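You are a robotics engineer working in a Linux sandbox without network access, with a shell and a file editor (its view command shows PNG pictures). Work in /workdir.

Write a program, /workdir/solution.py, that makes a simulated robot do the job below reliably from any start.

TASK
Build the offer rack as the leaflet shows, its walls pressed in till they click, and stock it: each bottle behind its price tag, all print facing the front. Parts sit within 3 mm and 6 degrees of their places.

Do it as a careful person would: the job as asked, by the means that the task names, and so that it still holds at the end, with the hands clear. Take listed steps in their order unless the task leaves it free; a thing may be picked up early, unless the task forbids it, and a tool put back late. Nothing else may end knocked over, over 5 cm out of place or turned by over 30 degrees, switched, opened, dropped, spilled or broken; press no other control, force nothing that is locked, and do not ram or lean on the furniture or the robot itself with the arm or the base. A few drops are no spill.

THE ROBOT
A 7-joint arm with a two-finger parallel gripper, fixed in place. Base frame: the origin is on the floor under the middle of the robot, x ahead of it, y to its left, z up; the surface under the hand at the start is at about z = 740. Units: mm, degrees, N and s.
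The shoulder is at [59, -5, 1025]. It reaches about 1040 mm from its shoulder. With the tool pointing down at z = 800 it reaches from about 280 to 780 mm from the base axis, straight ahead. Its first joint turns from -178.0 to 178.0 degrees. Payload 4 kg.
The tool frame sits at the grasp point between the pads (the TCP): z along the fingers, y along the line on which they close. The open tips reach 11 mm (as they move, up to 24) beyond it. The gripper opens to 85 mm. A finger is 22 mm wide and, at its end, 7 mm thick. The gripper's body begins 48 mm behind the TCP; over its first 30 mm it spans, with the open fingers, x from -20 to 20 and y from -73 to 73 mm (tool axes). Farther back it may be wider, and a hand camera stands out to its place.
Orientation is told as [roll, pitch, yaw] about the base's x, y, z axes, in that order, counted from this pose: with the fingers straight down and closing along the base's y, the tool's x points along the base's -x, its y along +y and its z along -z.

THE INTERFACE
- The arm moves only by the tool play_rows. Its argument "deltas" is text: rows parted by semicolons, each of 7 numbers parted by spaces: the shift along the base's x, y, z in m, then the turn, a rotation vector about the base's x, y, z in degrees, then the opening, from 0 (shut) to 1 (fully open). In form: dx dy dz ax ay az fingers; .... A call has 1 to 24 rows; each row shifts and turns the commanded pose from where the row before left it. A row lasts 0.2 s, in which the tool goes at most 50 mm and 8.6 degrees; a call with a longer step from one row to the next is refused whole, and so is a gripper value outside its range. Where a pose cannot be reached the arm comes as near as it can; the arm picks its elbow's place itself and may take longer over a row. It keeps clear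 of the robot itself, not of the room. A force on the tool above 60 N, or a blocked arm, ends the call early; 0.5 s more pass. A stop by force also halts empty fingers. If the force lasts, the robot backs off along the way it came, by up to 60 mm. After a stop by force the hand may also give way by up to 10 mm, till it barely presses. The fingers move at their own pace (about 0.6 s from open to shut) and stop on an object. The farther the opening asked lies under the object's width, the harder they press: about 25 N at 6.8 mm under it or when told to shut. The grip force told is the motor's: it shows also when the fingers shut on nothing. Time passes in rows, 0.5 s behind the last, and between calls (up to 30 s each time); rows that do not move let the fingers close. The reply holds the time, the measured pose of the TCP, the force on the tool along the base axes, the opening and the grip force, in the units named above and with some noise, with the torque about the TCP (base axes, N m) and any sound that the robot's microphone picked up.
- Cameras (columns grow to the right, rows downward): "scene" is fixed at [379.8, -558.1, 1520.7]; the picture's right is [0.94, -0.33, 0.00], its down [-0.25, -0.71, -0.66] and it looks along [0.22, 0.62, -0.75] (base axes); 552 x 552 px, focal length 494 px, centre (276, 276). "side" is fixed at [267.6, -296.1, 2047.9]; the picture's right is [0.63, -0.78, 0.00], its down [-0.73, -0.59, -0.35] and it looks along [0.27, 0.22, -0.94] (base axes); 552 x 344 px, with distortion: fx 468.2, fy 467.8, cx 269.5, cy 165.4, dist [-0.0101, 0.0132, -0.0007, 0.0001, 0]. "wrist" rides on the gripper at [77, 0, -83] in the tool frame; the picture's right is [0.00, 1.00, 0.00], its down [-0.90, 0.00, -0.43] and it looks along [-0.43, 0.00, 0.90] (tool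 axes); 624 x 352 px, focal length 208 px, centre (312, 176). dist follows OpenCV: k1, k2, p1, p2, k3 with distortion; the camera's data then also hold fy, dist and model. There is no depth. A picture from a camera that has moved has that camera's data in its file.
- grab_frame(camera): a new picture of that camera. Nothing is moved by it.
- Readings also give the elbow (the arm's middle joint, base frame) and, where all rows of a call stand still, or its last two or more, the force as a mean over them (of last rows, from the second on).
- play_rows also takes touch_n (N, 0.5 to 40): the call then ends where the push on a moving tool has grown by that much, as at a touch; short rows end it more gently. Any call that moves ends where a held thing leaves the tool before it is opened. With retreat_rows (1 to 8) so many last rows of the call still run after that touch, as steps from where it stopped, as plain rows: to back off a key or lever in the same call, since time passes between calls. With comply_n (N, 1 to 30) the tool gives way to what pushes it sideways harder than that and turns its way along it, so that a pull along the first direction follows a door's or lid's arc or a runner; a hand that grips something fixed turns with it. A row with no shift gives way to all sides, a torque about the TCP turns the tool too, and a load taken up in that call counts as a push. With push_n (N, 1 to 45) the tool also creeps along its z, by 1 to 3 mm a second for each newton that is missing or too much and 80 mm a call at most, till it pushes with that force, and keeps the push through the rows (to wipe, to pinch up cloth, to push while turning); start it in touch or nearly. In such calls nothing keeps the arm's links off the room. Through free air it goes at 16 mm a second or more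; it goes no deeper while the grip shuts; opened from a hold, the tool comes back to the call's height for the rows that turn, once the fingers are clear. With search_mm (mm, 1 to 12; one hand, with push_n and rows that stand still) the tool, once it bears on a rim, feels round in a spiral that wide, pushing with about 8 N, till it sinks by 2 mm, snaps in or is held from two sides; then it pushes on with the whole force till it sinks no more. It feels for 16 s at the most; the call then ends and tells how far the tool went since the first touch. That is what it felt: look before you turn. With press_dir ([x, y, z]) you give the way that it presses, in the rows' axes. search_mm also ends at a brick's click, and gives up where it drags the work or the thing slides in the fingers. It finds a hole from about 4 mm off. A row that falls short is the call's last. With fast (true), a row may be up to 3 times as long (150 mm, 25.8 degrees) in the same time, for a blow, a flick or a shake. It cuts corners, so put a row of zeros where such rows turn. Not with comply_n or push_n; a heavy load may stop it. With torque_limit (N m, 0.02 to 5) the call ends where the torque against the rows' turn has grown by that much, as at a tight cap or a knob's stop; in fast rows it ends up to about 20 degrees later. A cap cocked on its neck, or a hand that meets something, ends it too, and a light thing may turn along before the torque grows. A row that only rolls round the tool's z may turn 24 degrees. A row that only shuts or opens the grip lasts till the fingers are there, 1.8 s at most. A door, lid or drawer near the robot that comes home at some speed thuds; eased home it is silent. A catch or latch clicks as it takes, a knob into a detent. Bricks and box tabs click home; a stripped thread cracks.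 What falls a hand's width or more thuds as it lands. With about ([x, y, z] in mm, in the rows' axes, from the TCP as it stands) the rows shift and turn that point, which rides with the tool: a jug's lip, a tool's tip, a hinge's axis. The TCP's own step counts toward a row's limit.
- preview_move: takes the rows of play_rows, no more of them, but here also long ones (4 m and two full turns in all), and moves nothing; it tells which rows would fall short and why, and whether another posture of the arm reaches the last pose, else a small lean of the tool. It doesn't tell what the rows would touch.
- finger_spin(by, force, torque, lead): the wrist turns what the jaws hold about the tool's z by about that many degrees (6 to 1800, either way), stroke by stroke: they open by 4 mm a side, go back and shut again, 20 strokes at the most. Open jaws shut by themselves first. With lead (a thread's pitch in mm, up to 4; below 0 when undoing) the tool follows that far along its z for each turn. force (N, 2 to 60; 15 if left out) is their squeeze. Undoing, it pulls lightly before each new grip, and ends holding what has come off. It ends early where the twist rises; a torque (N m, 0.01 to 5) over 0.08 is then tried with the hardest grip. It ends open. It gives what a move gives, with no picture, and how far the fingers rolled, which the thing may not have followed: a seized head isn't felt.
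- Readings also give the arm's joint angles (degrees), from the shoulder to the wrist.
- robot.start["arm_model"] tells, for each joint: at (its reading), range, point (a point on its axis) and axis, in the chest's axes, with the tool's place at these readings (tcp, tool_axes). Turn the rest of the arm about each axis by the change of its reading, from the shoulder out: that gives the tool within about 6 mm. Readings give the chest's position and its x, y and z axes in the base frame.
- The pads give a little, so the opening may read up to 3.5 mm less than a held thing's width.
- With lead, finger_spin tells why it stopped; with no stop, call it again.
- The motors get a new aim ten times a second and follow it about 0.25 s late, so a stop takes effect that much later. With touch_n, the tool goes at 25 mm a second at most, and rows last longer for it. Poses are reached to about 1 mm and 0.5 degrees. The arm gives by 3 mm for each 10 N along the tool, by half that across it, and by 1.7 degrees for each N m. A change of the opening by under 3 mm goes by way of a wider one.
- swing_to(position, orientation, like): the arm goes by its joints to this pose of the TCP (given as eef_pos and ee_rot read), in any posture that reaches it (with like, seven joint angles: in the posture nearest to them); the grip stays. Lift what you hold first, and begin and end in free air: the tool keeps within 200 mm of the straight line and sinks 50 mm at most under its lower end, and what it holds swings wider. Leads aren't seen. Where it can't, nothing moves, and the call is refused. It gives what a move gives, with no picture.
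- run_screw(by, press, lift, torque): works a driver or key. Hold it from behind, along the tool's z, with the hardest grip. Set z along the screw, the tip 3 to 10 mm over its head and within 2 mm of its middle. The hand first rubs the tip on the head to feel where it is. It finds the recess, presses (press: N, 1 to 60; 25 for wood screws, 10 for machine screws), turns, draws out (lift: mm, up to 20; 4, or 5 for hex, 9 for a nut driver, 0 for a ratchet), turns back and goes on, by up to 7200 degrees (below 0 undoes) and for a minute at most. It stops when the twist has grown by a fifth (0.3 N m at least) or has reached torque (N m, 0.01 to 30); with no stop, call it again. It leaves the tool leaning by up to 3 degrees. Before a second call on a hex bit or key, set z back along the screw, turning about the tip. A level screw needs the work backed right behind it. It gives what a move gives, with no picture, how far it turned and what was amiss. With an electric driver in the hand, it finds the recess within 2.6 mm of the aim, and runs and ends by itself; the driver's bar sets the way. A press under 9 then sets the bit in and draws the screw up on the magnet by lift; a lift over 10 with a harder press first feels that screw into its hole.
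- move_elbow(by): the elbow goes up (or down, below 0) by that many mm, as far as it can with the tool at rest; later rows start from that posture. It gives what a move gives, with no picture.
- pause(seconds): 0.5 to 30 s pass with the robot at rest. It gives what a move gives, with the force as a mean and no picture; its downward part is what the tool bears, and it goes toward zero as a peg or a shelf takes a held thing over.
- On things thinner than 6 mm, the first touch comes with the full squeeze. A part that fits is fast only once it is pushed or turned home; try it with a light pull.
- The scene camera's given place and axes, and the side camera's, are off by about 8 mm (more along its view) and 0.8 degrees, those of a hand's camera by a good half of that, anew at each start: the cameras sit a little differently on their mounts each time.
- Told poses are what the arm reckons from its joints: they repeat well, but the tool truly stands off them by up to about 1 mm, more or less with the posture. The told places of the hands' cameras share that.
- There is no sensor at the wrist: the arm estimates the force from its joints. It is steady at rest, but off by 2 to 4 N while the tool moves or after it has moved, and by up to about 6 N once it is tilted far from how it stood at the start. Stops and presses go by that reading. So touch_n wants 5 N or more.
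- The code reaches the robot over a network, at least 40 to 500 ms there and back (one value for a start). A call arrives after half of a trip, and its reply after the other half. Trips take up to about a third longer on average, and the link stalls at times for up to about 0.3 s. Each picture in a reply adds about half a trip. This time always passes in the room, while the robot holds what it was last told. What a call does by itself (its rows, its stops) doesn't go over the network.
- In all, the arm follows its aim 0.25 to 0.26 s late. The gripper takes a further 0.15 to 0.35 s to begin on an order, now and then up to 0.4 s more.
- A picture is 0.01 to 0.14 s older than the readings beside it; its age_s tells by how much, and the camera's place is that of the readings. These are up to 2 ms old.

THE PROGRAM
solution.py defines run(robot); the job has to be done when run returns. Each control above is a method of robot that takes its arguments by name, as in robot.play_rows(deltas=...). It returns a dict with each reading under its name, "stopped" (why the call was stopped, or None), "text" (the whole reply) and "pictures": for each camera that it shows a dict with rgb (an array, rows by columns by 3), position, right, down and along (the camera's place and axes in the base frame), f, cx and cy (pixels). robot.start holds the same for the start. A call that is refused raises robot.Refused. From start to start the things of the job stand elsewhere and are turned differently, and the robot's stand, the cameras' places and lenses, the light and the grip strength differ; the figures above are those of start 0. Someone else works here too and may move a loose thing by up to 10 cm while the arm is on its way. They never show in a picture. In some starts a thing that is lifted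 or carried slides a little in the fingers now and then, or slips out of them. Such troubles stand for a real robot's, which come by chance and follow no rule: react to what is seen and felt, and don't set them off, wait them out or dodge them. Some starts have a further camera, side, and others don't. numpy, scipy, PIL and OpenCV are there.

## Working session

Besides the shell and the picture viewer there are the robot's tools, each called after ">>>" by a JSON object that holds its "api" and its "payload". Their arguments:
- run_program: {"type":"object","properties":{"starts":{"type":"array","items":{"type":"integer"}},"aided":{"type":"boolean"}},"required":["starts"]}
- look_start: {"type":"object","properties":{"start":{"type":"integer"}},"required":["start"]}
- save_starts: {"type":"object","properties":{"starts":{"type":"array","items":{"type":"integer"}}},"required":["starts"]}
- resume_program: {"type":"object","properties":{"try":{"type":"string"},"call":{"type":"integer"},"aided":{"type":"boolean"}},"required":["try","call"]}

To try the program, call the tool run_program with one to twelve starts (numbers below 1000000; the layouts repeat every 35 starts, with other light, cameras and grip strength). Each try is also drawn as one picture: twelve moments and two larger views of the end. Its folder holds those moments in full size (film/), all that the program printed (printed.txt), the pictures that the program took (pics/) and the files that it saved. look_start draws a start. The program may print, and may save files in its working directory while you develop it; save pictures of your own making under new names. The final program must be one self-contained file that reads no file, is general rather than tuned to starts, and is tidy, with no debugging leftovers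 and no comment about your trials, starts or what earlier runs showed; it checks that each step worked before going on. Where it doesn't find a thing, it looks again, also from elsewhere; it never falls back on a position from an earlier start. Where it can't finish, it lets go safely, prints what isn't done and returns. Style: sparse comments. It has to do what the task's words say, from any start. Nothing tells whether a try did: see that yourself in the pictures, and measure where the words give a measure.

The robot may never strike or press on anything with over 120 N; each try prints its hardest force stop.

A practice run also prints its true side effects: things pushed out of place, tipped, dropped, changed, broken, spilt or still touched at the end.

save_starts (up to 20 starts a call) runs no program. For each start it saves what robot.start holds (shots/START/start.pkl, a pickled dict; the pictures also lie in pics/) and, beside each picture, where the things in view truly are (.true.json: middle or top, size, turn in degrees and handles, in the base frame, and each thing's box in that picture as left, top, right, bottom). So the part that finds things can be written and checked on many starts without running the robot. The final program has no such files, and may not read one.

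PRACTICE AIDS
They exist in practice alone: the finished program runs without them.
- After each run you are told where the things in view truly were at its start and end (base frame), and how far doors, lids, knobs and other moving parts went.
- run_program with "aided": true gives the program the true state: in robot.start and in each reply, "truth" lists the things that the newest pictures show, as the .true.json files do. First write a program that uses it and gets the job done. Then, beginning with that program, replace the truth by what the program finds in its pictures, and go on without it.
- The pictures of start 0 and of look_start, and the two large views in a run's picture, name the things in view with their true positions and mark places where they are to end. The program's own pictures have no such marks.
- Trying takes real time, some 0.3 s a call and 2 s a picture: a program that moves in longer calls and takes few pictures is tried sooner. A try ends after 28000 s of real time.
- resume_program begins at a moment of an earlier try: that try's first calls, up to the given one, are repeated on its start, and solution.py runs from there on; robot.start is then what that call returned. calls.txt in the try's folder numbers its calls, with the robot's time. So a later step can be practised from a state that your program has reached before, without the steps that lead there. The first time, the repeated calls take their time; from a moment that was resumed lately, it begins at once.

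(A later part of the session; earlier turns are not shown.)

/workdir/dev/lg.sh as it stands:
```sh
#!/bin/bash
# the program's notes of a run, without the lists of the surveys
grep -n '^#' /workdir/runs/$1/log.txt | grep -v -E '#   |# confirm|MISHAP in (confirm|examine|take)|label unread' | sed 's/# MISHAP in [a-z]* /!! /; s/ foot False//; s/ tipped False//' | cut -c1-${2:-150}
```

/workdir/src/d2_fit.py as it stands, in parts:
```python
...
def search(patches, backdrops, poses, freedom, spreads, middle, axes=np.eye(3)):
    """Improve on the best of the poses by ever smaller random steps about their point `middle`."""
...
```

>>> {"api": "run_program", "payload": {"starts": [140,142,163,145,146,147,148,149], "aided": true}}

```text
start 140: the program ran to its end; ended at 3371 s after 1310 calls; force stops 0; side effects: offer iron on the floor; picture: runs/019_start140/film.png
truly, at the start (base frame, mm): rack plinth middle [504.0, 32.0, 751.0], turned -100.0 degrees; brown price tag middle [475.0, -294.0, 758.0], turned -92.0 degrees; small iron bottle middle [536.0, -152.0, 782.0], turned -85.0 degrees; small iron bottle middle [732.0, -123.0, 782.0], turned -99.0 degrees; purple price tag middle [445.0, -139.0, 758.0], turned -102.0 degrees; small lutein bottle middle [607.0, -264.0, 782.0], turned -117.0 degrees; small lutein bottle middle [623.0, -190.0, 782.0], turned 179.0 degrees; grey divider middle [508.0, 182.0, 768.0], turned -88.0 degrees; grey divider middle [523.0, 255.0, 768.0], turned -67.0 degrees; grey divider middle [601.0, 365.0, 768.0], turned -91.0 degrees; blue front fence middle [654.0, 200.0, 762.0], turned -99.0 degrees; red header board middle [762.0, 233.0, 834.0], turned -75.0 degrees; short post middle [534.0, -440.0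, 784.0], turned -90.0 degrees; brass bearing middle [444.0, -440.0, 745.0], turned 90.0 degrees; long post middle [619.0, -440.0, 809.0], turned -90.0 degrees
truly, at the end (base frame, mm): rack plinth middle [635.0, -80.0, 751.0], turned -152.0 degrees; brown price tag middle [628.0, -6.0, 770.0], turned -152.0 degrees; small iron bottle middle [671.0, -88.0, 805.0], turned -160.0 degrees; small iron bottle middle [350.0, 750.0, 25.0], turned -2.0 degrees; purple price tag middle [576.0, -34.0, 770.0], turned -152.0 degrees; small lutein bottle middle [607.0, -264.0, 782.0], turned -117.0 degrees; small lutein bottle middle [638.0, -215.0, 782.0], turned -173.0 degrees; grey divider middle [691.0, -59.0, 780.0], turned 28.0 degrees; grey divider middle [639.0, -87.0, 780.0], turned 28.0 degrees; grey divider middle [587.0, -115.0, 780.0], turned -152.0 degrees; blue front fence middle [612.0, -38.0, 774.0], turned -152.0 degrees; red header board middle [665.0, -136.0, 846.0], turned -152.0 degrees
the header board slipped out of the fingers
the front fence slipped out of the fingers
the iron bottle slipped out of the fingers
the iron bottle slipped out of the fingers
the iron bottle is not where it was
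the iron bottle is not where it was
the fingers missed the iron bottle
the fingers missed the iron bottle
the fingers missed the iron bottle
the fingers missed the iron bottle
the fingers missed the iron bottle
the fingers missed the iron bottle
the fingers missed the iron bottle
the fingers missed the iron bottle
the fingers missed the iron bottle
the fingers missed the iron bottle
the fingers missed the iron bottle
the fingers missed the iron bottle
the fingers missed the iron bottle
the fingers missed the iron bottle
the fingers missed the iron bottle
the fingers missed the iron bottle
the fingers missed the iron bottle
the fingers missed the iron bottle
the fingers missed the iron bottle
the fingers missed the iron bottle
Not in place: iron bottle, lutein bottle, lutein bottle
offs 1.1/0 1.3/0 10.6/-8 43.5/-8 94.3/-21 145.3/-21 walls 0.9 real 3280 cpu 341 pics 348

start 142: the program ran to its end; ended at 1217 s after 507 calls; force stops 0; side effects: none; picture: runs/019_start142/film.png
truly, at the start (base frame, mm): rack plinth middle [537.0, 332.0, 751.0], turned 78.0 degrees; brown price tag middle [382.0, 154.0, 758.0], turned -85.0 degrees; small iron bottle middle [519.0, 184.0, 782.0], turned -10.0 degrees; small iron bottle middle [634.0, 58.0, 782.0], turned -96.0 degrees; purple price tag middle [455.0, 170.0, 758.0], turned -61.0 degrees; small lutein bottle middle [505.0, 89.0, 782.0], turned 47.0 degrees; small lutein bottle middle [627.0, 178.0, 782.0], turned -88.0 degrees; grey divider middle [481.0, 509.0, 768.0], turned -80.0 degrees; grey divider middle [507.0, 553.0, 768.0], turned -96.0 degrees; grey divider middle [477.0, 605.0, 768.0], turned -83.0 degrees; blue front fence middle [467.0, 661.0, 762.0], turned 15.0 degrees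; red header board middle [660.0, 543.0, 834.0], turned -63.0 degrees; short post middle [534.0, -140.0, 784.0], turned -90.0 degrees; long post middle [619.0, -140.0, 809.0], turned -90.0 degrees; brass bearing middle [444.0, -140.0, 745.0], turned 90.0 degrees; round offer sign middle [714.0, -140.0, 762.0], turned -90.0 degrees
truly, at the end (base frame, mm): rack plinth middle [536.0, 332.0, 751.0], turned 78.0 degrees; brown price tag middle [598.0, 289.0, 770.0], turned 78.0 degrees; small iron bottle middle [496.0, 310.0, 805.0], turned 79.0 degrees; small iron bottle middle [549.0, 299.0, 805.0], turned 79.0 degrees; purple price tag middle [610.0, 347.0, 770.0], turned 78.0 degrees; small lutein bottle middle [508.0, 368.0, 805.0], turned 78.0 degrees; small lutein bottle middle [560.0, 356.0, 805.0], turned 79.0 degrees; grey divider middle [529.0, 334.0, 780.0], turned 78.0 degrees; grey divider middle [541.0, 391.0, 780.0], turned 78.0 degrees; grey divider middle [517.0, 276.0, 780.0], turned 78.0 degrees; blue front fence middle [583.0, 322.0, 774.0], turned 78.0 degrees; red header board middle [475.0, 345.0, 846.0], turned 78.0 degrees; short post middle [534.0, -140.0, 784.0], turned -90.0 degrees; brass bearing middle [444.0, -140.0, 745.0], turned 90.0 degrees; long post middle [619.0, -140.0, 809.0], turned -90.0 degrees
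the lutein price tag slipped out of the fingers
the lutein price tag slipped out of the fingers
the lutein bottle slipped out of the fingers
The rack is built and stocked.
offs 0.5/0 0.6/0 0.6/1 0.5/1 0.6/0 1.5/1 walls 1.1 real 1099 cpu 91 pics 112

start 163: the program ran to its end; ended at 1540 s after 685 calls; force stops 0; side effects: none; picture: runs/019_start163/film.png
truly, at the start (base frame, mm): rack plinth middle [549.0, 171.0, 751.0], turned 87.0 degrees; brown price tag middle [293.0, -74.0, 758.0], turned -104.0 degrees; small iron bottle middle [422.0, -34.0, 782.0], turned 72.0 degrees; small iron bottle middle [536.0, -130.0, 782.0], turned -122.0 degrees; purple price tag middle [339.0, -70.0, 758.0], turned -89.0 degrees; small lutein bottle middle [416.0, -120.0, 782.0], turned -147.0 degrees; small lutein bottle middle [637.0, 24.0, 782.0], turned -113.0 degrees; grey divider middle [362.0, 283.0, 768.0], turned -108.0 degrees; grey divider middle [365.0, 365.0, 768.0], turned -82.0 degrees; grey divider middle [341.0, 421.0, 768.0], turned -98.0 degrees; blue front fence middle [500.0, 341.0, 762.0], turned -78.0 degrees; red header board middle [575.0, 351.0, 834.0], turned -107.0 degrees; short post middle [434.0, -340.0, 784.0], turned -90.0 degrees; long post middle [519.0, -340.0, 809.0], turned -90.0 degrees; brass bearing middle [344.0, -340.0, 745.0], turned 90.0 degrees; round offer sign middle [614.0, -340.0, 762.0], turned -90.0 degrees
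truly, at the end (base frame, mm): rack plinth middle [548.0, 171.0, 751.0], turned 86.0 degrees; brown price tag middle [615.0, 137.0, 770.0], turned 86.0 degrees; small iron bottle middle [511.0, 144.0, 805.0], turned 87.0 degrees; small iron bottle middle [566.0, 141.0, 805.0], turned 86.0 degrees; purple price tag middle [618.0, 196.0, 770.0], turned 86.0 degrees; small lutein bottle middle [568.0, 200.0, 805.0], turned 86.0 degrees; small lutein bottle middle [515.0, 202.0, 805.0], turned 86.0 degrees; grey divider middle [544.0, 230.0, 780.0], turned 86.0 degrees; grey divider middle [536.0, 112.0, 780.0], turned -94.0 degrees; grey divider middle [540.0, 171.0, 780.0], turned 86.0 degrees; blue front fence middle [595.0, 168.0, 774.0], turned -94.0 degrees; red header board middle [485.0, 175.0, 846.0], turned 86.0 degrees
the front fence slipped out of the fingers
the front fence slipped out of the fingers
the iron bottle slipped out of the fingers
the iron bottle slipped out of the fingers
the iron bottle cannot be reached
the iron bottle cannot be reached
The rack is built and stocked.
offs 0.3/0 1.2/0 0.7/1 1.1/0 1.2/0 1.8/0 walls 0.9 real 1551 cpu 124 pics 151

start 145: the program ran to its end; ended at 1488 s after 655 calls; force stops 0; side effects: none; picture: runs/019_start145/film.png
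truly, at the start (base frame, mm): rack plinth middle [486.0, 134.0, 751.0], turned 102.0 degrees; brown price tag middle [309.0, -153.0, 758.0], turned -178.0 degrees; small iron bottle middle [419.0, -28.0, 782.0], turned -44.0 degrees; small iron bottle middle [560.0, -161.0, 782.0], turned -140.0 degrees; purple price tag middle [336.0, -14.0, 758.0], turned -59.0 degrees; small lutein bottle middle [460.0, -133.0, 782.0], turned -97.0 degrees; small lutein bottle middle [612.0, -39.0, 782.0], turned -57.0 degrees; grey divider middle [453.0, 267.0, 768.0], turned -105.0 degrees; grey divider middle [419.0, 348.0, 768.0], turned -78.0 degrees; grey divider middle [371.0, 406.0, 768.0], turned -75.0 degrees; blue front fence middle [320.0, 242.0, 762.0], turned 115.0 degrees; red header board middle [593.0, 347.0, 834.0], turned -125.0 degrees; long post middle [519.0, -340.0, 809.0], turned -90.0 degrees; short post middle [434.0, -340.0, 784.0], turned -90.0 degrees; brass bearing middle [344.0, -340.0, 745.0], turned 90.0 degrees; round offer sign middle [614.0, -340.0, 762.0], turned -90.0 degrees
truly, at the end (base frame, mm): rack plinth middle [486.0, 134.0, 751.0], turned 102.0 degrees; brown price tag middle [559.0, 120.0, 770.0], turned 102.0 degrees; small iron bottle middle [510.0, 108.0, 805.0], turned 102.0 degrees; small iron bottle middle [458.0, 97.0, 805.0], turned 102.0 degrees; purple price tag middle [547.0, 177.0, 770.0], turned 102.0 degrees; small lutein bottle middle [499.0, 167.0, 805.0], turned 101.0 degrees; small lutein bottle middle [446.0, 154.0, 805.0], turned 103.0 degrees; grey divider middle [479.0, 133.0, 780.0], turned -78.0 degrees; grey divider middle [491.0, 75.0, 780.0], turned -78.0 degrees; grey divider middle [466.0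, 190.0, 780.0], turned -78.0 degrees; blue front fence middle [533.0, 144.0, 774.0], turned 102.0 degrees; red header board middle [424.0, 121.0, 846.0], turned 102.0 degrees; leaflet middle [810.0, 217.0, 873.0], turned -91.0 degrees
the header board slipped out of the fingers
the iron bottle slipped out of the fingers
the iron bottle slipped out of the fingers
the iron bottle slipped out of the fingers
the iron bottle slipped out of the fingers
the plinth is not where it was
the plinth is not where it was
The rack is built and stocked.
offs 0.9/0 0.6/0 1.2/0 1.8/0 1.8/1 0.5/-1 walls 0.7 real 1419 cpu 127 pics 155

start 146: the program ran to its end; ended at 1725 s after 772 calls; force stops 0; side effects: none; picture: runs/019_start146/film.png
truly, at the start (base frame, mm): rack plinth middle [635.0, 285.0, 751.0], turned -129.0 degrees; brown price tag middle [464.0, 141.0, 758.0], turned -88.0 degrees; small iron bottle middle [584.0, 114.0, 782.0], turned -146.0 degrees; small iron bottle middle [731.0, -1.0, 782.0], turned -127.0 degrees; purple price tag middle [496.0, 59.0, 758.0], turned -119.0 degrees; small lutein bottle middle [597.0, -32.0, 782.0], turned -5.0 degrees; small lutein bottle middle [662.0, 124.0, 782.0], turned -91.0 degrees; grey divider middle [525.0, 436.0, 768.0], turned -84.0 degrees; grey divider middle [495.0, 494.0, 768.0], turned -61.0 degrees; grey divider middle [549.0, 546.0, 768.0], turned -90.0 degrees; blue front fence middle [598.0, 614.0, 762.0], turned 159.0 degrees; red header board middle [664.0, 478.0, 834.0], turned -60.0 degrees
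truly, at the end (base frame, mm): rack plinth middle [634.0, 285.0, 751.0], turned -130.0 degrees; brown price tag middle [599.0, 351.0, 770.0], turned -130.0 degrees; small iron bottle middle [639.0, 320.0, 805.0], turned -130.0 degrees; small iron bottle middle [678.0, 285.0, 805.0], turned -128.0 degrees; purple price tag middle [562.0, 306.0, 770.0], turned -130.0 degrees; small lutein bottle middle [642.0, 241.0, 805.0], turned -129.0 degrees; small lutein bottle middle [600.0, 276.0, 805.0], turned -129.0 degrees; grey divider middle [640.0, 280.0, 780.0], turned -130.0 degrees; grey divider middle [677.0, 325.0, 780.0], turned -130.0 degrees; grey divider middle [602.0, 235.0, 780.0], turned 50.0 degrees; blue front fence middle [597.0, 315.0, 774.0], turned -130.0 degrees; red header board middle [682.0, 245.0, 846.0], turned -130.0 degrees
the front fence slipped out of the fingers
the front fence slipped out of the fingers
the front fence slipped out of the fingers
the front fence slipped out of the fingers
the front fence slipped out of the fingers
the divider slipped out of the fingers
The rack is built and stocked.
offs 1.4/0 0.9/0 1.5/2 1.1/0 1.1/1 1.2/1 walls 1.0 real 1719 cpu 133 pics 170

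start 147: the program ran to its end; ended at 1775 s after 688 calls; force stops 0; side effects: none; picture: runs/019_start147/film.png
truly, at the start (base frame, mm): rack plinth middle [629.0, 279.0, 751.0], turned 144.0 degrees; brown price tag middle [396.0, 4.0, 758.0], turned -102.0 degrees; small iron bottle middle [529.0, 110.0, 782.0], turned -90.0 degrees; small iron bottle middle [624.0, -19.0, 782.0], turned 101.0 degrees; purple price tag middle [472.0, 66.0, 758.0], turned -74.0 degrees; small lutein bottle middle [497.0, -15.0, 782.0], turned -24.0 degrees; small lutein bottle middle [679.0, 105.0, 782.0], turned -62.0 degrees; grey divider middle [438.0, 340.0, 768.0], turned -110.0 degrees; grey divider middle [563.0, 462.0, 768.0], turned -111.0 degrees; grey divider middle [444.0, 547.0, 768.0], turned -113.0 degrees; blue front fence middle [679.0, 626.0, 762.0], turned -9.0 degrees; red header board middle [659.0, 526.0, 834.0], turned -82.0 degrees
truly, at the end (base frame, mm): rack plinth middle [591.0, 260.0, 751.0], turned 144.0 degrees; brown price tag middle [656.0, 298.0, 770.0], turned 144.0 degrees; small iron bottle middle [626.0, 259.0, 805.0], turned 145.0 degrees; small iron bottle middle [594.0, 215.0, 805.0], turned 143.0 degrees; purple price tag middle [608.0, 333.0, 770.0], turned 144.0 degrees; small lutein bottle middle [578.0, 293.0, 805.0], turned 144.0 degrees; small lutein bottle middle [547.0, 250.0, 805.0], turned 145.0 degrees; grey divider middle [539.0, 289.0, 780.0], turned 144.0 degrees; grey divider middle [586.0, 254.0, 780.0], turned 144.0 degrees; grey divider middle [634.0, 219.0, 780.0], turned -36.0 degrees; blue front fence middle [619.0, 299.0, 774.0], turned -36.0 degrees; red header board middle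 [553.0, 210.0, 846.0], turned 143.0 degrees; short post middle [534.0, -190.0, 784.0], turned -90.0 degrees
the header board slipped out of the fingers
the header board did not go into its place
the divider slipped out of the fingers
The rack is built and stocked.
offs 0.8/0 0.4/0 0.8/-1 0.8/1 0.8/1 0.8/0 walls 1.5 real 1692 cpu 160 pics 139

start 148: the program ran to its end; ended at 1986 s after 944 calls; force stops 0; side effects: none; picture: runs/019_start148/film.png
truly, at the start (base frame, mm): rack plinth middle [431.0, 316.0, 751.0], turned 16.0 degrees; brown price tag middle [333.0, 59.0, 758.0], turned -81.0 degrees; small iron bottle middle [435.0, 153.0, 782.0], turned -67.0 degrees; small iron bottle middle [646.0, 143.0, 782.0], turned -140.0 degrees; purple price tag middle [343.0, 149.0, 758.0], turned 174.0 degrees; small lutein bottle middle [523.0, 54.0, 782.0], turned -125.0 degrees; small lutein bottle middle [553.0, 136.0, 782.0], turned -78.0 degrees; grey divider middle [494.0, 493.0, 768.0], turned -84.0 degrees; grey divider middle [365.0, 497.0, 768.0], turned -72.0 degrees; grey divider middle [342.0, 612.0, 768.0], turned -89.0 degrees; blue front fence middle [386.0, 680.0, 762.0], turned -11.0 degrees; red header board middle [503.0, 615.0, 834.0], turned -96.0 degrees; leaflet middle [730.0, 412.0, 873.0], turned -94.0 degrees
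truly, at the end (base frame, mm): rack plinth middle [429.0, 315.0, 751.0], turned 15.0 degrees; brown price tag middle [418.0, 240.0, 770.0], turned 15.0 degrees; small iron bottle middle [405.0, 288.0, 805.0], turned 15.0 degrees; small iron bottle middle [393.0, 340.0, 805.0], turned 15.0 degrees; purple price tag middle [475.0, 256.0, 770.0], turned 15.0 degrees; small lutein bottle middle [447.0, 356.0, 805.0], turned 16.0 degrees; small lutein bottle middle [461.0, 304.0, 805.0], turned 16.0 degrees; grey divider middle [484.0, 337.0, 780.0], turned -165.0 degrees; grey divider middle [427.0, 322.0, 780.0], turned -165.0 degrees; grey divider middle [370.0, 306.0, 780.0], turned 15.0 degrees; blue front fence middle [441.0, 268.0, 774.0], turned -165.0 degrees; red header board middle [413.0, 375.0, 846.0], turned 15.0 degrees; short post middle [434.0, -140.0, 784.0], turned -90.0 degrees; long post middle [519.0, -140.0, 809.0], turned -90.0 degrees; brass bearing middle [344.0, -140.0, 745.0], turned 90.0 degrees; round offer sign middle [614.0, -140.0, 762.0], turned -90.0 degrees
the front fence did not go into its place
the lutein price tag slipped out of the fingers
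the lutein price tag is not where it was
the lutein price tag is not where it was
the lutein price tag is not where it was
the lutein price tag is not where it was
the lutein price tag slipped out of the fingers
the iron bottle slipped out of the fingers
the iron bottle slipped out of the fingers
The rack is built and stocked.
offs 0.7/0 0.5/0 1.7/0 0.9/0 1.6/1 1.6/1 walls 1.4 real 2112 cpu 176 pics 207

start 149: the program ran to its end; ended at 1330 s after 592 calls; force stops 0; side effects: none; picture: runs/019_start149/film.png
truly, at the start (base frame, mm): rack plinth middle [590.0, 250.0, 751.0], turned -2.0 degrees; brown price tag middle [510.0, -81.0, 758.0], turned -123.0 degrees; small iron bottle middle [454.0, 165.0, 782.0], turned -87.0 degrees; small iron bottle middle [618.0, -20.0, 782.0], turned -147.0 degrees; purple price tag middle [365.0, 201.0, 758.0], turned 93.0 degrees; small lutein bottle middle [491.0, 40.0, 782.0], turned 81.0 degrees; small lutein bottle middle [658.0, 70.0, 782.0], turned 125.0 degrees; grey divider middle [414.0, 394.0, 768.0], turned -103.0 degrees; grey divider middle [435.0, 454.0, 768.0], turned -96.0 degrees; grey divider middle [433.0, 501.0, 768.0], turned -81.0 degrees; blue front fence middle [618.0, 513.0, 762.0], turned 90.0 degrees; red header board middle [726.0, 367.0, 834.0], turned -76.0 degrees
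truly, at the end (base frame, mm): rack plinth middle [590.0, 249.0, 751.0], turned -3.0 degrees; brown price tag middle [557.0, 181.0, 770.0], turned -3.0 degrees; small iron bottle middle [560.0, 231.0, 805.0], turned -1.0 degrees; small iron bottle middle [561.0, 285.0, 805.0], turned -2.0 degrees; purple price tag middle [617.0, 179.0, 770.0], turned -2.0 degrees; small lutein bottle middle [619.0, 281.0, 805.0], turned -2.0 degrees; small lutein bottle middle [618.0, 227.0, 805.0], turned -1.0 degrees; grey divider middle [590.0, 257.0, 780.0], turned -3.0 degrees; grey divider middle [531.0, 259.0, 780.0], turned 177.0 degrees; grey divider middle [649.0, 254.0, 780.0], turned 178.0 degrees; blue front fence middle [588.0, 201.0, 774.0], turned 177.0 degrees; red header board middle [593.0, 312.0, 846.0], turned -3.0 degrees
the front fence slipped out of the fingers
the front fence slipped out of the fingers
the divider slipped out of the fingers
the divider slipped out of the fingers
The rack is built and stocked.
offs 0.4/0 1.3/1 1.4/1 0.7/2 2.5/1 1.2/2 walls 0.7 real 1215 cpu 99 pics 133
```

```bash
cd /workdir && dev/lg.sh 019_start140 170 | awk 'NR>25' | head -90
```

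```text
357:# examined 2 iron price tag at [474, -295, 758] e[-0.6, -0.6, 0.0] yaw -0.2 tilt 0/0
367:# took iron price tag lean 8 cost 0.0 gap 22
387:# examined 2 iron price tag at [440, 73, 770] e[-1.0, -0.0, -0.0] yaw 0.5 tilt 0/0
388:# ACCEPT 5 1 True off [-0.2, 0.2, 0.0] 0.4 true ([-0.1, 1.0, 0.0], 0, 0)
398:# examined 2 lutein price tag at [445, -139, 758] e[0.1, 0.1, 0.0] yaw 1.2 tilt 0/0
408:# took lutein price tag lean 8 cost 3.2 gap 22
427:# examined 2 lutein price tag at [430, 15, 770] e[-0.3, 0.1, -0.0] yaw 0.6 tilt 0/0
428:# ACCEPT 6 1 True off [0.1, -0.2, -0.0] 0.5 true ([0.9, 0.4, 0.0], 0, 0)
438:# examined 2 iron bottle at [731, -123, 782] e[-0.7, 0.0, 0.5] yaw -0.4 tilt 0/0
450:# took iron bottle lean 30 cost 0.4 gap 60
453:# DROP iron bottle swing_to row 9 of 15 hold lean 30 from [730.0, -124.0, 1085.0]
455:!! the iron bottle slipped out of the fingers
471:# found 6 missing [] 
486:# examined 2 iron bottle at [535, -153, 782] e[-1.5, -0.9, 0.5] yaw 0.1 tilt 0/0
496:# took iron bottle lean 30 cost 0.5 gap 60
499:# DROP iron bottle play_rows row 20 of 26 hold lean 30 from [723.0, -161.0, 797.0]
501:!! the iron bottle slipped out of the fingers
517:# found 6 missing [] 
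534:# examined 3 iron bottle at [657, -77, 764] e[0.6, -0.7, -0.5] yaw 180.0 tilt 90/90
541:# dragged iron bottle [39.0, 10.0, 0.0] cost 7 lean 0
551:# examined 3 iron bottle at [695, -69, 764] e[0.2, -0.4, 0.5] yaw 179.9 tilt 90/89
561:# took iron bottle lean 90 cost 6.8 gap 60
579:# examined 2 iron bottle at [532, -192, 782] e[0.1, -0.0, 0.5] yaw -0.1 tilt 0/0
591:# took iron bottle lean 30 cost 0.0 gap 60
613:# examined 2 iron bottle at [544, 54, 804] e[-1.4, -0.2, -0.5] yaw -1.5 tilt 0/0
614:# ACCEPT 7 1 False off [1.1, 2.5, 0.0] 3.5 true ([1.5, 3.2, 0.5], 5, 0)
626:# took iron bottle lean 30 cost 0.7 gap 60
639:# examined 2 iron bottle at [542, 55, 804] e[-1.5, -0.8, -0.5] yaw -0.8 tilt 0/0
640:# ACCEPT 7 2 True off [-0.1, 0.2, 0.0] 0.1 true ([-0.1, 0.9, 0.5], 1, 0)
651:!! the iron bottle is not where it was
666:# found 7 missing [] 
681:!! the iron bottle is not where it was
696:# found 8 missing [] 
727:# examined 5 iron bottle at [713, -438, 782] e[41.7, -350.0, -22.5] yaw -146.9 tilt 0/0
743:!! the fingers missed the iron bottle
760:# found 6 missing [] 
790:# examined 5 iron bottle at [713, -436, 782] e[42.2, -347.7, -22.5] yaw 174.0 tilt 0/0
804:!! the fingers missed the iron bottle
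821:# found 6 missing [] 
849:# examined 5 iron bottle at [713, -435, 782] e[42.0, -347.0, -22.5] yaw 174.0 tilt 0/0
864:!! the fingers missed the iron bottle
881:# found 6 missing [] 
908:# examined 5 iron bottle at [714, -430, 782] e[43.2, -342.4, -22.5] yaw 177.4 tilt 0/0
924:!! the fingers missed the iron bottle
941:# found 6 missing [] 
971:# examined 5 iron bottle at [714, -434, 782] e[42.5, -346.4, -22.5] yaw 176.0 tilt 0/0
985:!! the fingers missed the iron bottle
1002:# found 6 missing [] 
1030:# examined 5 iron bottle at [714, -432, 782] e[43.0, -343.9, -22.5] yaw -172.4 tilt 0/0
1044:!! the fingers missed the iron bottle
1061:# found 6 missing [] 
1088:# examined 5 iron bottle at [713, -435, 782] e[42.3, -346.9, -22.5] yaw -166.8 tilt 0/0
1104:!! the fingers missed the iron bottle
1121:# found 6 missing [] 
1149:# examined 5 iron bottle at [713, -435, 782] e[42.4, -347.2, -22.5] yaw 174.3 tilt 0/0
1163:!! the fingers missed the iron bottle
1180:# found 6 missing [] 
1211:# examined 5 iron bottle at [713, -433, 782] e[42.5, -345.0, -22.5] yaw -167.6 tilt 0/0
1226:!! the fingers missed the iron bottle
1243:# found 6 missing [] 
1272:# examined 5 iron bottle at [713, -436, 782] e[42.3, -348.0, -22.5] yaw -147.7 tilt 0/0
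1286:!! the fingers missed the iron bottle
1303:# found 6 missing [] 
1316:# examined 2 iron bottle at [714, -433, 782] e[43.0, -345.4, -22.5] yaw -169.2 tilt 0/0
1331:!! the fingers missed the iron bottle
1348:# found 6 missing [] 
1378:# examined 5 iron bottle at [714, -433, 782] e[42.7, -344.7, -22.5] yaw 176.8 tilt 0/0
1392:!! the fingers missed the iron bottle
1409:# found 6 missing [] 
1423:# examined 2 iron bottle at [714, -434, 782] e[42.7, -346.3, -22.5] yaw -173.9 tilt 0/0
1438:!! the fingers missed the iron bottle
1455:# found 6 missing [] 
1482:# examined 5 iron bottle at [714, -430, 782] e[43.2, -342.3, -22.5] yaw 176.3 tilt 0/0
1498:!! the fingers missed the iron bottle
1515:# found 6 missing [] 
1544:# examined 5 iron bottle at [714, -430, 782] e[43.4, -342.1, -22.5] yaw 177.0 tilt 0/0
1558:!! the fingers missed the iron bottle
1575:# found 6 missing [] 
1606:# examined 5 iron bottle at [713, -435, 782] e[42.4, -346.9, -22.5] yaw -166.4 tilt 0/0
1621:!! the fingers missed the iron bottle
1638:# found 6 missing [] 
1669:# examined 5 iron bottle at [713, -435, 782] e[42.4, -346.8, -22.5] yaw 175.9 tilt 0/0
1683:!! the fingers missed the iron bottle
1700:# found 6 missing [] 
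1730:# examined 5 iron bottle at [714, -429, 782] e[43.3, -341.2, -22.5] yaw -168.5 tilt 0/0
1744:!! the fingers missed the iron bottle
1761:# found 6 missing [] 
1774:# examined 2 iron bottle at [714, -435, 782] e[43.5, -346.9, -22.5] yaw -166.4 tilt 0/0
1790:!! the fingers missed the iron bottle
1806:# found 6 missing [] 
```

View /workdir/runs/019_start140/film.png

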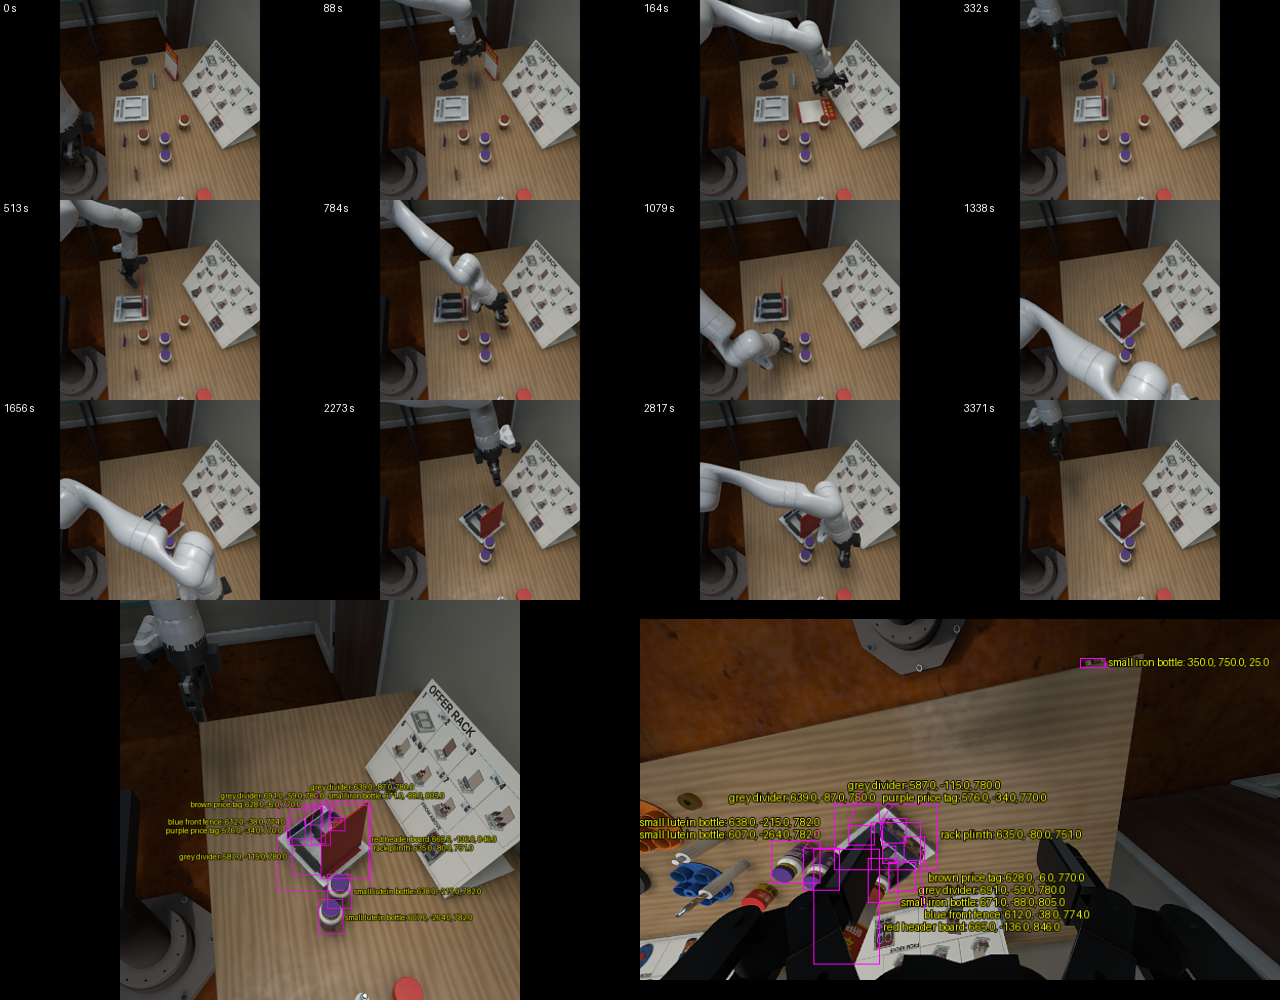

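```bash
cd /workdir && grep -n 'plinth at' runs/019_start140/log.txt | cut -c1-110 | awk '{print}' | head -50; sed -n 438,456p runs/019_start140/log.txt | cut -c1-220
```

```text
14:#   plinth at [503, 32, 751] e[-0.8, 0.1, 0.0] yaw 0.2 tilt 0/0 
36:#   plinth at [503, 32, 751] e[-0.7, 0.1, 0.0] yaw 0.2 tilt 0/0 
88:#   plinth at [503, 32, 751] e[-0.7, 0.2, 0.0] yaw 0.2 tilt 0/0 
159:# confirm 1 plinth at [503, 32, 751] e[-0.7, 0.4, 0.0] yaw 0.2 tilt 0/0
207:#   plinth at [503, 32, 751] e[-0.7, 0.2, 0.0] yaw 0.2 tilt 0/0 
243:# confirm 1 plinth at [503, 32, 751] e[-0.5, -0.0, 0.0] yaw 0.3 tilt 0/0
275:# confirm 1 plinth at [503, 32, 751] e[-1.2, 0.2, 0.0] yaw 0.3 tilt 0/0
306:# confirm 1 plinth at [503, 32, 751] e[-0.4, 0.2, 0.0] yaw 0.3 tilt 0/0
340:# confirm 1 plinth at [503, 32, 751] e[-0.5, 0.3, 0.0] yaw 0.4 tilt 0/0
372:# confirm 1 plinth at [503, 32, 751] e[-0.1, -0.0, 0.0] yaw 0.1 tilt 0/0
413:# confirm 1 plinth at [503, 32, 751] e[-0.1, -0.1, 0.0] yaw 0.2 tilt 0/0
472:#   plinth at [503, 33, 751] e[-0.3, -0.4, 0.0] yaw 0.1 tilt 0/0 
518:#   plinth at [503, 32, 751] e[-0.2, -0.6, 0.0] yaw 0.1 tilt 0/0 
599:# confirm 1 plinth at [502, 32, 751] e[-0.9, -0.7, 0.0] yaw 0.1 tilt 0/0
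667:#   plinth at [635, -80, 751] e[-0.3, -0.3, 0.0] yaw 0.4 tilt 0/0 
697:#   plinth at [635, -80, 751] e[-0.3, -0.3, 0.0] yaw 0.4 tilt 0/0 
761:#   plinth at [635, -80, 751] e[-0.3, -0.3, 0.0] yaw 0.4 tilt 0/0 
822:#   plinth at [635, -80, 751] e[-0.3, -0.4, 0.0] yaw 0.4 tilt 0/0 
882:#   plinth at [635, -80, 751] e[-0.3, -0.3, 0.0] yaw 0.4 tilt 0/0 
942:#   plinth at [635, -80, 751] e[-0.3, -0.4, 0.0] yaw 0.4 tilt 0/0 
1003:#   plinth at [635, -80, 751] e[-0.2, -0.4, 0.0] yaw 0.3 tilt 0/0 
1062:#   plinth at [635, -80, 751] e[-0.3, -0.3, 0.0] yaw 0.4 tilt 0/0 
1122:#   plinth at [635, -80, 751] e[-0.2, -0.4, 0.0] yaw 0.3 tilt 0/0 
1181:#   plinth at [635, -80, 751] e[-0.2, -0.5, 0.0] yaw 0.3 tilt 0/0 
1244:#   plinth at [635, -81, 751] e[-0.2, -0.5, 0.0] yaw 0.3 tilt 0/0 
1304:#   plinth at [635, -80, 751] e[-0.3, -0.4, 0.0] yaw 0.4 tilt 0/0 
1349:#   plinth at [635, -81, 751] e[-0.3, -0.6, 0.0] yaw 0.3 tilt 0/0 
1410:#   plinth at [635, -80, 751] e[-0.1, -0.2, 0.0] yaw 0.4 tilt 0/0 
1456:#   plinth at [635, -80, 751] e[-0.3, -0.3, 0.0] yaw 0.3 tilt 0/0 
1516:#   plinth at [635, -80, 751] e[-0.3, -0.3, 0.0] yaw 0.4 tilt 0/0 
1576:#   plinth at [635, -81, 751] e[-0.3, -0.6, 0.0] yaw 0.3 tilt 0/0 
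1639:#   plinth at [635, -81, 751] e[-0.2, -0.5, 0.0] yaw 0.4 tilt 0/0 
1701:#   plinth at [635, -80, 751] e[-0.2, -0.3, 0.0] yaw 0.3 tilt 0/0 
1762:#   plinth at [635, -80, 751] e[-0.0, -0.5, 0.0] yaw 0.4 tilt 0/0 
1807:#   plinth at [635, -80, 751] e[-0.3, -0.5, 0.0] yaw 0.3 tilt 0/0 
1867:#   plinth at [635, -80, 751] e[-0.2, -0.4, 0.0] yaw 0.4 tilt 0/0 
# examined 2 iron bottle at [731, -123, 782] e[-0.7, 0.0, 0.5] yaw -0.4 tilt 0/0
322 t764.5 grip<take  [741.6, -2.2, 883.4] [0.6, -22.0, -11.0] F[-0.5, 0.3, -1.9] g60.3/0.1 q[-7, 46, -17, 75, 26, 41, 150]  
323 t765.7 follow<go<travel<travel  [741.4, -2.8, 921.2] [0.5, -21.9, -11.0] F[0.1, 0.7, -1.3] g60.3/0.0 q[-8, 44, -19, 72, 24, 47, 152]  
324 t781.4 swing<travel<travel<take  [725.5, -121.6, 909.0] [-0.3, -29.9, -9.2] F[-0.4, -1.0, -1.1] g60.3/0.1 q[11, 42, 38, 87, -49, 35, -142]  
325 t782.5 follow<go<travel<travel  [725.2, -121.6, 870.5] [-0.3, -29.9, -9.3] F[0.9, -0.1, -1.3] g60.3/0.1 q[9, 45, 34, 89, -52, 30, -138]  
326 PIC
# confirm 3 iron bottle at [731, -123, 782] e[-0.8, 0.0, 0.5] yaw -0.4 tilt 0/0
327 t784.0 follow<go<take  [725.2, -121.7, 871.2] [-0.3, -29.9, -9.2] F[0.3, 0.3, -1.4] g60.3/0.0 q[9, 45, 34, 89, -52, 30, -138]  
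328 t786.1 follow<approach<take {'touch_n': 9} [725.4, -121.9, 843.8] [-0.3, -29.9, -9.3] F[-1.3, 0.6, -1.4] g60.3/0.0 q[7, 47, 30, 90, -55, 26, -134]  
329 t787.7 follow<approach<take {'touch_n': 9} [725.1, -122.3, 828.6] [-0.3, -29.9, -9.3] F[-0.2, 0.0, -2.6] g60.3/0.0 q[6, 48, 28, 90, -57, 24, -132]  
330 t789.0 grip<take  [725.2, -122.1, 829.1] [-0.3, -29.9, -9.3] F[0.4, -0.1, -2.4] g47.4/0.1 q[6, 48, 28, 90, -57, 24, -132]  
331 t790.8 grip<take  [725.7, -122.0, 829.3] [-0.2, -30.0, -9.3] F[-0.3, -0.2, 0.7] g38.1/36.6 q[6, 48, 28, 90, -57, 24, -132]  
# took iron bottle lean 30 cost 0.4 gap 60 foot False tipped False
332 t792.4 follow<withdraw<perform<advance  [725.8, -121.4, 871.4] [-0.2, -30.0, -9.2] F[1.4, -0.7, -2.4] g38.1/36.9 q[9, 45, 34, 89, -53, 30, -137]  
333 t795.9 follow<go<travel<travel  [724.7, -122.4, 1174.8] [-0.3, -29.9, -9.3] F[1.7, -1.5, -1.1] g38.1/36.2 q[11, 34, 50, 51, -35, 75, -162]  
# DROP iron bottle swing_to row 9 of 15 hold lean 30 from [730.0, -124.0, 1085.0]
334 t800.4 swing<travel<travel<carry_to<perform  [540.4, 15.4, 1174.7] [0.0, -29.9, -9.3] F[-0.1, 0.2, -1.0] g0.0/28.1 q[86, 14, 100, 90, -17, 63, -175] thud, thud, thud, thud 
# MISHAP in advance the iron bottle slipped out of the fingers
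335 t801.5 follow<withdraw<recover  [540.5, 15.2, 1199.8] [0.0, -30.0, -9.2] F[-0.6, 0.1, -1.5] g0.0/27.8 q[84, 16, 102, 85, -20, 68, -172]  
```

```bash
cd /workdir && cat > dev/c1.py <<'E'
"""Carries: how high the held part goes, and whether by swings."""
import sys,glob,re,os,numpy as np
for run in sorted(r for a in sys.argv[1:] for r in glob.glob(f'/workdir/runs/{a}*')):
    held=None;out=[];n=0
    for line in open(run+'/log.txt'):
        if line.startswith('# took'): held=line[7:20].strip();sw=0;top=0;n+=1
        elif held and (line.startswith('# MISHAP') and 'slipped' in line or 'let_go' in line):
            if sw or top>960: out.append(f'{held} sw{sw} z{top:.0f} @{k}')
            held=None
        elif held and line[0].isdigit() and ' t' in line[:8]:
            m=re.search(r'\[([-\d.]+), ([-\d.]+), ([-\d.]+)\]',line);top=max(top,float(m[3]));k=line.split()[0]
            sw+=' swing<' in line
    print(os.path.basename(run),n,out)
E
python3 dev/c1.py 017 018 019
```

```text
017_start121 30 ['header board sw0 z975 @44']
017_start126 19 ['header board sw0 z965 @41', 'divider lean sw0 z993 @168', 'divider lean sw1 z1059 @286', 'lutein bottle sw2 z1023 @581']
017_start127 21 ['header board sw0 z1037 @149', 'iron bottle l sw1 z1100 @482']
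017_start128 22 ['header board sw0 z974 @43', 'lutein bottle sw2 z1099 @555']
017_start129 24 ['header board sw0 z966 @43']
017_start130 20 ['header board sw0 z964 @40']
017_start131 18 ['header board sw0 z976 @73', 'divider lean sw1 z944 @209']
017_start132 4 ['header board sw0 z967 @41']
017_start134 19 ['header board sw0 z985 @78', 'front fence l sw0 z1024 @106', 'divider lean sw2 z1058 @137', 'lutein bottle sw1 z986 @463', 'lutein bottle sw1 z985 @497', 'lutein bottle sw0 z978 @535']
017_start135 23 ['header board sw0 z984 @45', 'lutein bottle sw2 z1022 @724', 'lutein bottle sw0 z972 @774']
018_start140 8 ['header board sw0 z964 @42', 'divider lean sw1 z1066 @260']
018_start141 23 ['header board sw0 z964 @49']
018_start142 7 ['header board sw0 z975 @42', 'divider lean sw0 z998 @346']
018_start143 17 ['header board sw1 z1041 @46', 'header board sw0 z963 @113', 'divider lean sw0 z1028 @239']
018_start144 19 ['header board sw1 z1068 @37', 'header board sw0 z1037 @105', 'divider lean sw3 z1088 @333', 'lutein bottle sw1 z1099 @581', 'lutein bottle sw1 z985 @614']
018_start162 16 ['header board sw0 z971 @45', 'iron bottle l sw1 z1100 @305']
018_start163 10 ['header board sw0 z971 @44', 'divider lean sw1 z946 @265']
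018_start167 6 ['header board sw0 z993 @41']
019_start140 15 ['header board sw0 z965 @37', 'header board sw0 z1037 @103', 'iron bottle l sw1 z1175 @334', 'iron bottle l sw0 z1070 @448']
019_start142 15 ['header board sw0 z975 @43', 'lutein price sw0 z998 @268']
019_start145 19 ['header board sw0 z971 @71']
019_start146 23 ['header board sw0 z965 @41']
019_start147 21 ['header board sw0 z1037 @120', 'header board sw0 z966 @155', 'iron bottle l sw1 z1100 @472', 'lutein bottle sw2 z1060 @579']
019_start148 22 ['header board sw0 z965 @41', 'front fence l sw0 z1027 @81', 'iron bottle l sw1 z1023 @651', 'iron bottle l sw0 z1000 @821']
019_start149 18 ['header board sw0 z970 @41', 'front fence l sw0 z1054 @162']
019_start163 19 ['header board sw0 z971 @46', 'iron bottle l sw4 z1098 @540', 'lutein bottle sw1 z1022 @614']
```

```bash
cd /workdir && sed -n 636,668p runs/019_start140/log.txt | cut -c1-220; sed -n 517,533p runs/019_start140/log.txt | cut -c1-150
```

```text
476 t1161.0 follow<go<travel<travel  [398.2, 97.5, 853.6] [-21.4, -5.9, 81.4] F[0.1, 0.3, -2.7] g84.7/0.0 q[-3, 19, -29, 140, 84, 15, 156]  
477 PIC
# confirm 2 iron bottle at [542, 55, 804] e[-1.5, -0.8, -0.5] yaw -0.9 tilt 0/0
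# examined 2 iron bottle at [542, 55, 804] e[-1.5, -0.8, -0.5] yaw -0.8 tilt 0/0
# ACCEPT 7 2 True off [-0.1, 0.2, 0.0] 0.1 true ([-0.1, 0.9, 0.5], 1, 0)
478 t1165.6 follow<go<travel<travel  [398.8, 97.4, 1005.7] [-21.3, -6.1, 81.4] F[0.1, 0.8, -2.5] g84.7/0.1 q[-49, 44, -115, 122, 61, 76, 175]  
479 t1173.1 swing<travel<travel<views_from<examine  [625.1, -306.7, 993.8] [0.1, 0.1, -164.8] F[0.6, -0.4, -2.1] g84.7/0.0 q[-29, 51, 0, 36, 0, 93, 44]  
480 t1174.7 follow<go<travel<travel  [658.6, -325.0, 879.8] [0.1, 0.1, -164.8] F[0.9, 0.0, -1.1] g84.7/0.1 q[-29, 61, 0, 36, 0, 83, 44]  
481 PIC
482 t1176.2 follow<go<travel<travel  [658.3, -324.8, 917.2] [0.1, 0.1, -164.8] F[1.7, 1.0, -2.0] g84.7/0.0 q[-29, 60, 0, 31, 0, 89, 44]  
483 t1183.8 swing<travel<travel<views_from<examine  [622.2, -352.5, 917.5] [-0.2, -0.2, 59.9] F[0.9, 1.5, -2.7] g84.7/0.0 q[-31, 56, 3, 40, -3, 84, -87]  
484 t1185.0 follow<go<travel<travel  [621.7, -352.4, 879.8] [-0.1, -0.2, 59.9] F[1.3, 0.0, -1.9] g84.7/0.0 q[-32, 57, 1, 44, -1, 78, -87]  
485 PIC
# MISHAP in confirm the iron bottle is not where it was
# MISHAP in examine the iron bottle is not where it was
# MISHAP in advance the iron bottle is not where it was
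486 t1186.7 follow<withdraw<recover  [622.0, -352.5, 905.1] [-0.2, -0.2, 59.9] F[1.0, 1.2, -1.6] g84.7/0.0 q[-32, 56, 2, 41, -2, 82, -87]  
487 t1199.5 swing<travel<travel<views_from<survey  [430.5, 131.2, 1060.0] [0.1, -0.1, -11.3] F[0.6, 1.5, -2.7] g84.7/0.0 q[18, 12, -2, 91, 0, 77, 149]  
488 PIC
489 t1202.3 swing<travel<travel<views_from<survey  [301.4, 335.2, 1059.8] [0.0, 0.1, 19.9] F[1.4, 0.1, -2.5] g84.7/0.1 q[51, 15, -4, 87, 1, 79, 145]  
490 PIC
491 t1206.7 swing<travel<travel<views_from<survey  [436.3, -109.1, 1059.8] [0.2, 0.0, -42.0] F[1.5, 1.1, -1.5] g84.7/0.1 q[-16, 12, 1, 91, 0, 78, 155]  
492 PIC
493 t1215.7 swing<travel<travel<views_from<survey  [686.0, -72.2, 1069.8] [0.1, 11.8, 174.3] F[0.0, 0.5, -3.2] g84.7/0.0 q[-6, 37, 0, 51, 0, 80, 1]  
494 PIC
495 t1219.0 swing<travel<travel<views_from<survey  [656.6, 212.7, 1070.7] [0.2, 12.1, -162.3] F[0.8, 1.5, -1.0] g84.7/0.0 q[19, 37, -2, 50, 2, 80, -3]  
496 PIC
497 t1221.5 swing<travel<travel<views_from<survey  [512.3, 461.6, 1070.9] [0.3, 11.9, -138.1] F[1.1, 0.6, -2.6] g84.7/0.1 q[45, 40, -2, 45, 2, 83, -5]  
498 PIC
# label unread 7
# found 7 missing [] 
#   plinth at [635, -80, 751] e[-0.3, -0.3, 0.0] yaw 0.4 tilt 0/0 
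#   leaflet unseen 
# found 6 missing [] 
#   plinth at [503, 32, 751] e[-0.2, -0.6, 0.0] yaw 0.1 tilt 0/0 
#   leaflet unseen 
#   lutein bottle at [623, -190, 782] e[0.4, 0.5, 0.5] yaw 1.7 tilt 0/0 
#   lutein bottle at [606, -264, 782] e[-0.6, -0.2, 0.5] yaw 0.4 tilt 0/0 
#   iron bottle at [657, -76, 764] e[0.7, -0.2, -0.5] yaw 179.4 tilt 90/90 
#   iron bottle at [714, -434, 782] e[57.6, -358.4, 17.5] yaw -89.9 tilt 0/90
381 t939.3 swing<travel<travel<views_from<examine  [570.0, -86.4, 970.5] [16.7, -6.3, 103.6] F[1.7, 0.6, -1.9] g85.1/0.1 q[-9, 46, 1, 54, 0, 98, -66] 
382 t940.6 follow<go<travel<travel  [570.4, -86.7, 895.1] [16.8, -6.4, 103.7] F[1.2, 1.3, -1.3] g85.1/0.0 q[-9, 49, 2, 61, 0, 87, -66]  
383 PIC
384 t942.9 follow<go<travel<travel  [570.1, -86.6, 1008.9] [16.7, -6.3, 103.7] F[-0.2, 0.1, -2.5] g85.1/0.0 q[-8, 45, 2, 48, 0, 104, -65]  
385 t945.5 swing<travel<travel<views_from<examine  [696.8, 39.5, 975.8] [-0.1, -0.2, 149.5] F[-0.1, -0.7, -2.1] g85.1/0.1 q[3, 50, -1, 41, 1, 89, -34]
386 t947.0 follow<go<travel<travel  [696.9, 39.6, 862.7] [-0.2, -0.2, 149.4] F[2.0, 0.9, -1.0] g85.1/0.1 q[3, 54, -1, 54, 0, 72, -34]  
387 PIC
388 t951.9 swing<travel<travel<views_from<examine  [662.6, -199.4, 862.1] [-0.1, 0.0, -165.5] F[1.3, 1.3, -1.3] g85.1/0.0 q[-19, 54, -1, 56, 1, 71, 33
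389 PIC
# confirm 3 iron bottle at [657, -77, 764] e[0.6, -0.7, -0.5] yaw 180.0 tilt 90/90
```

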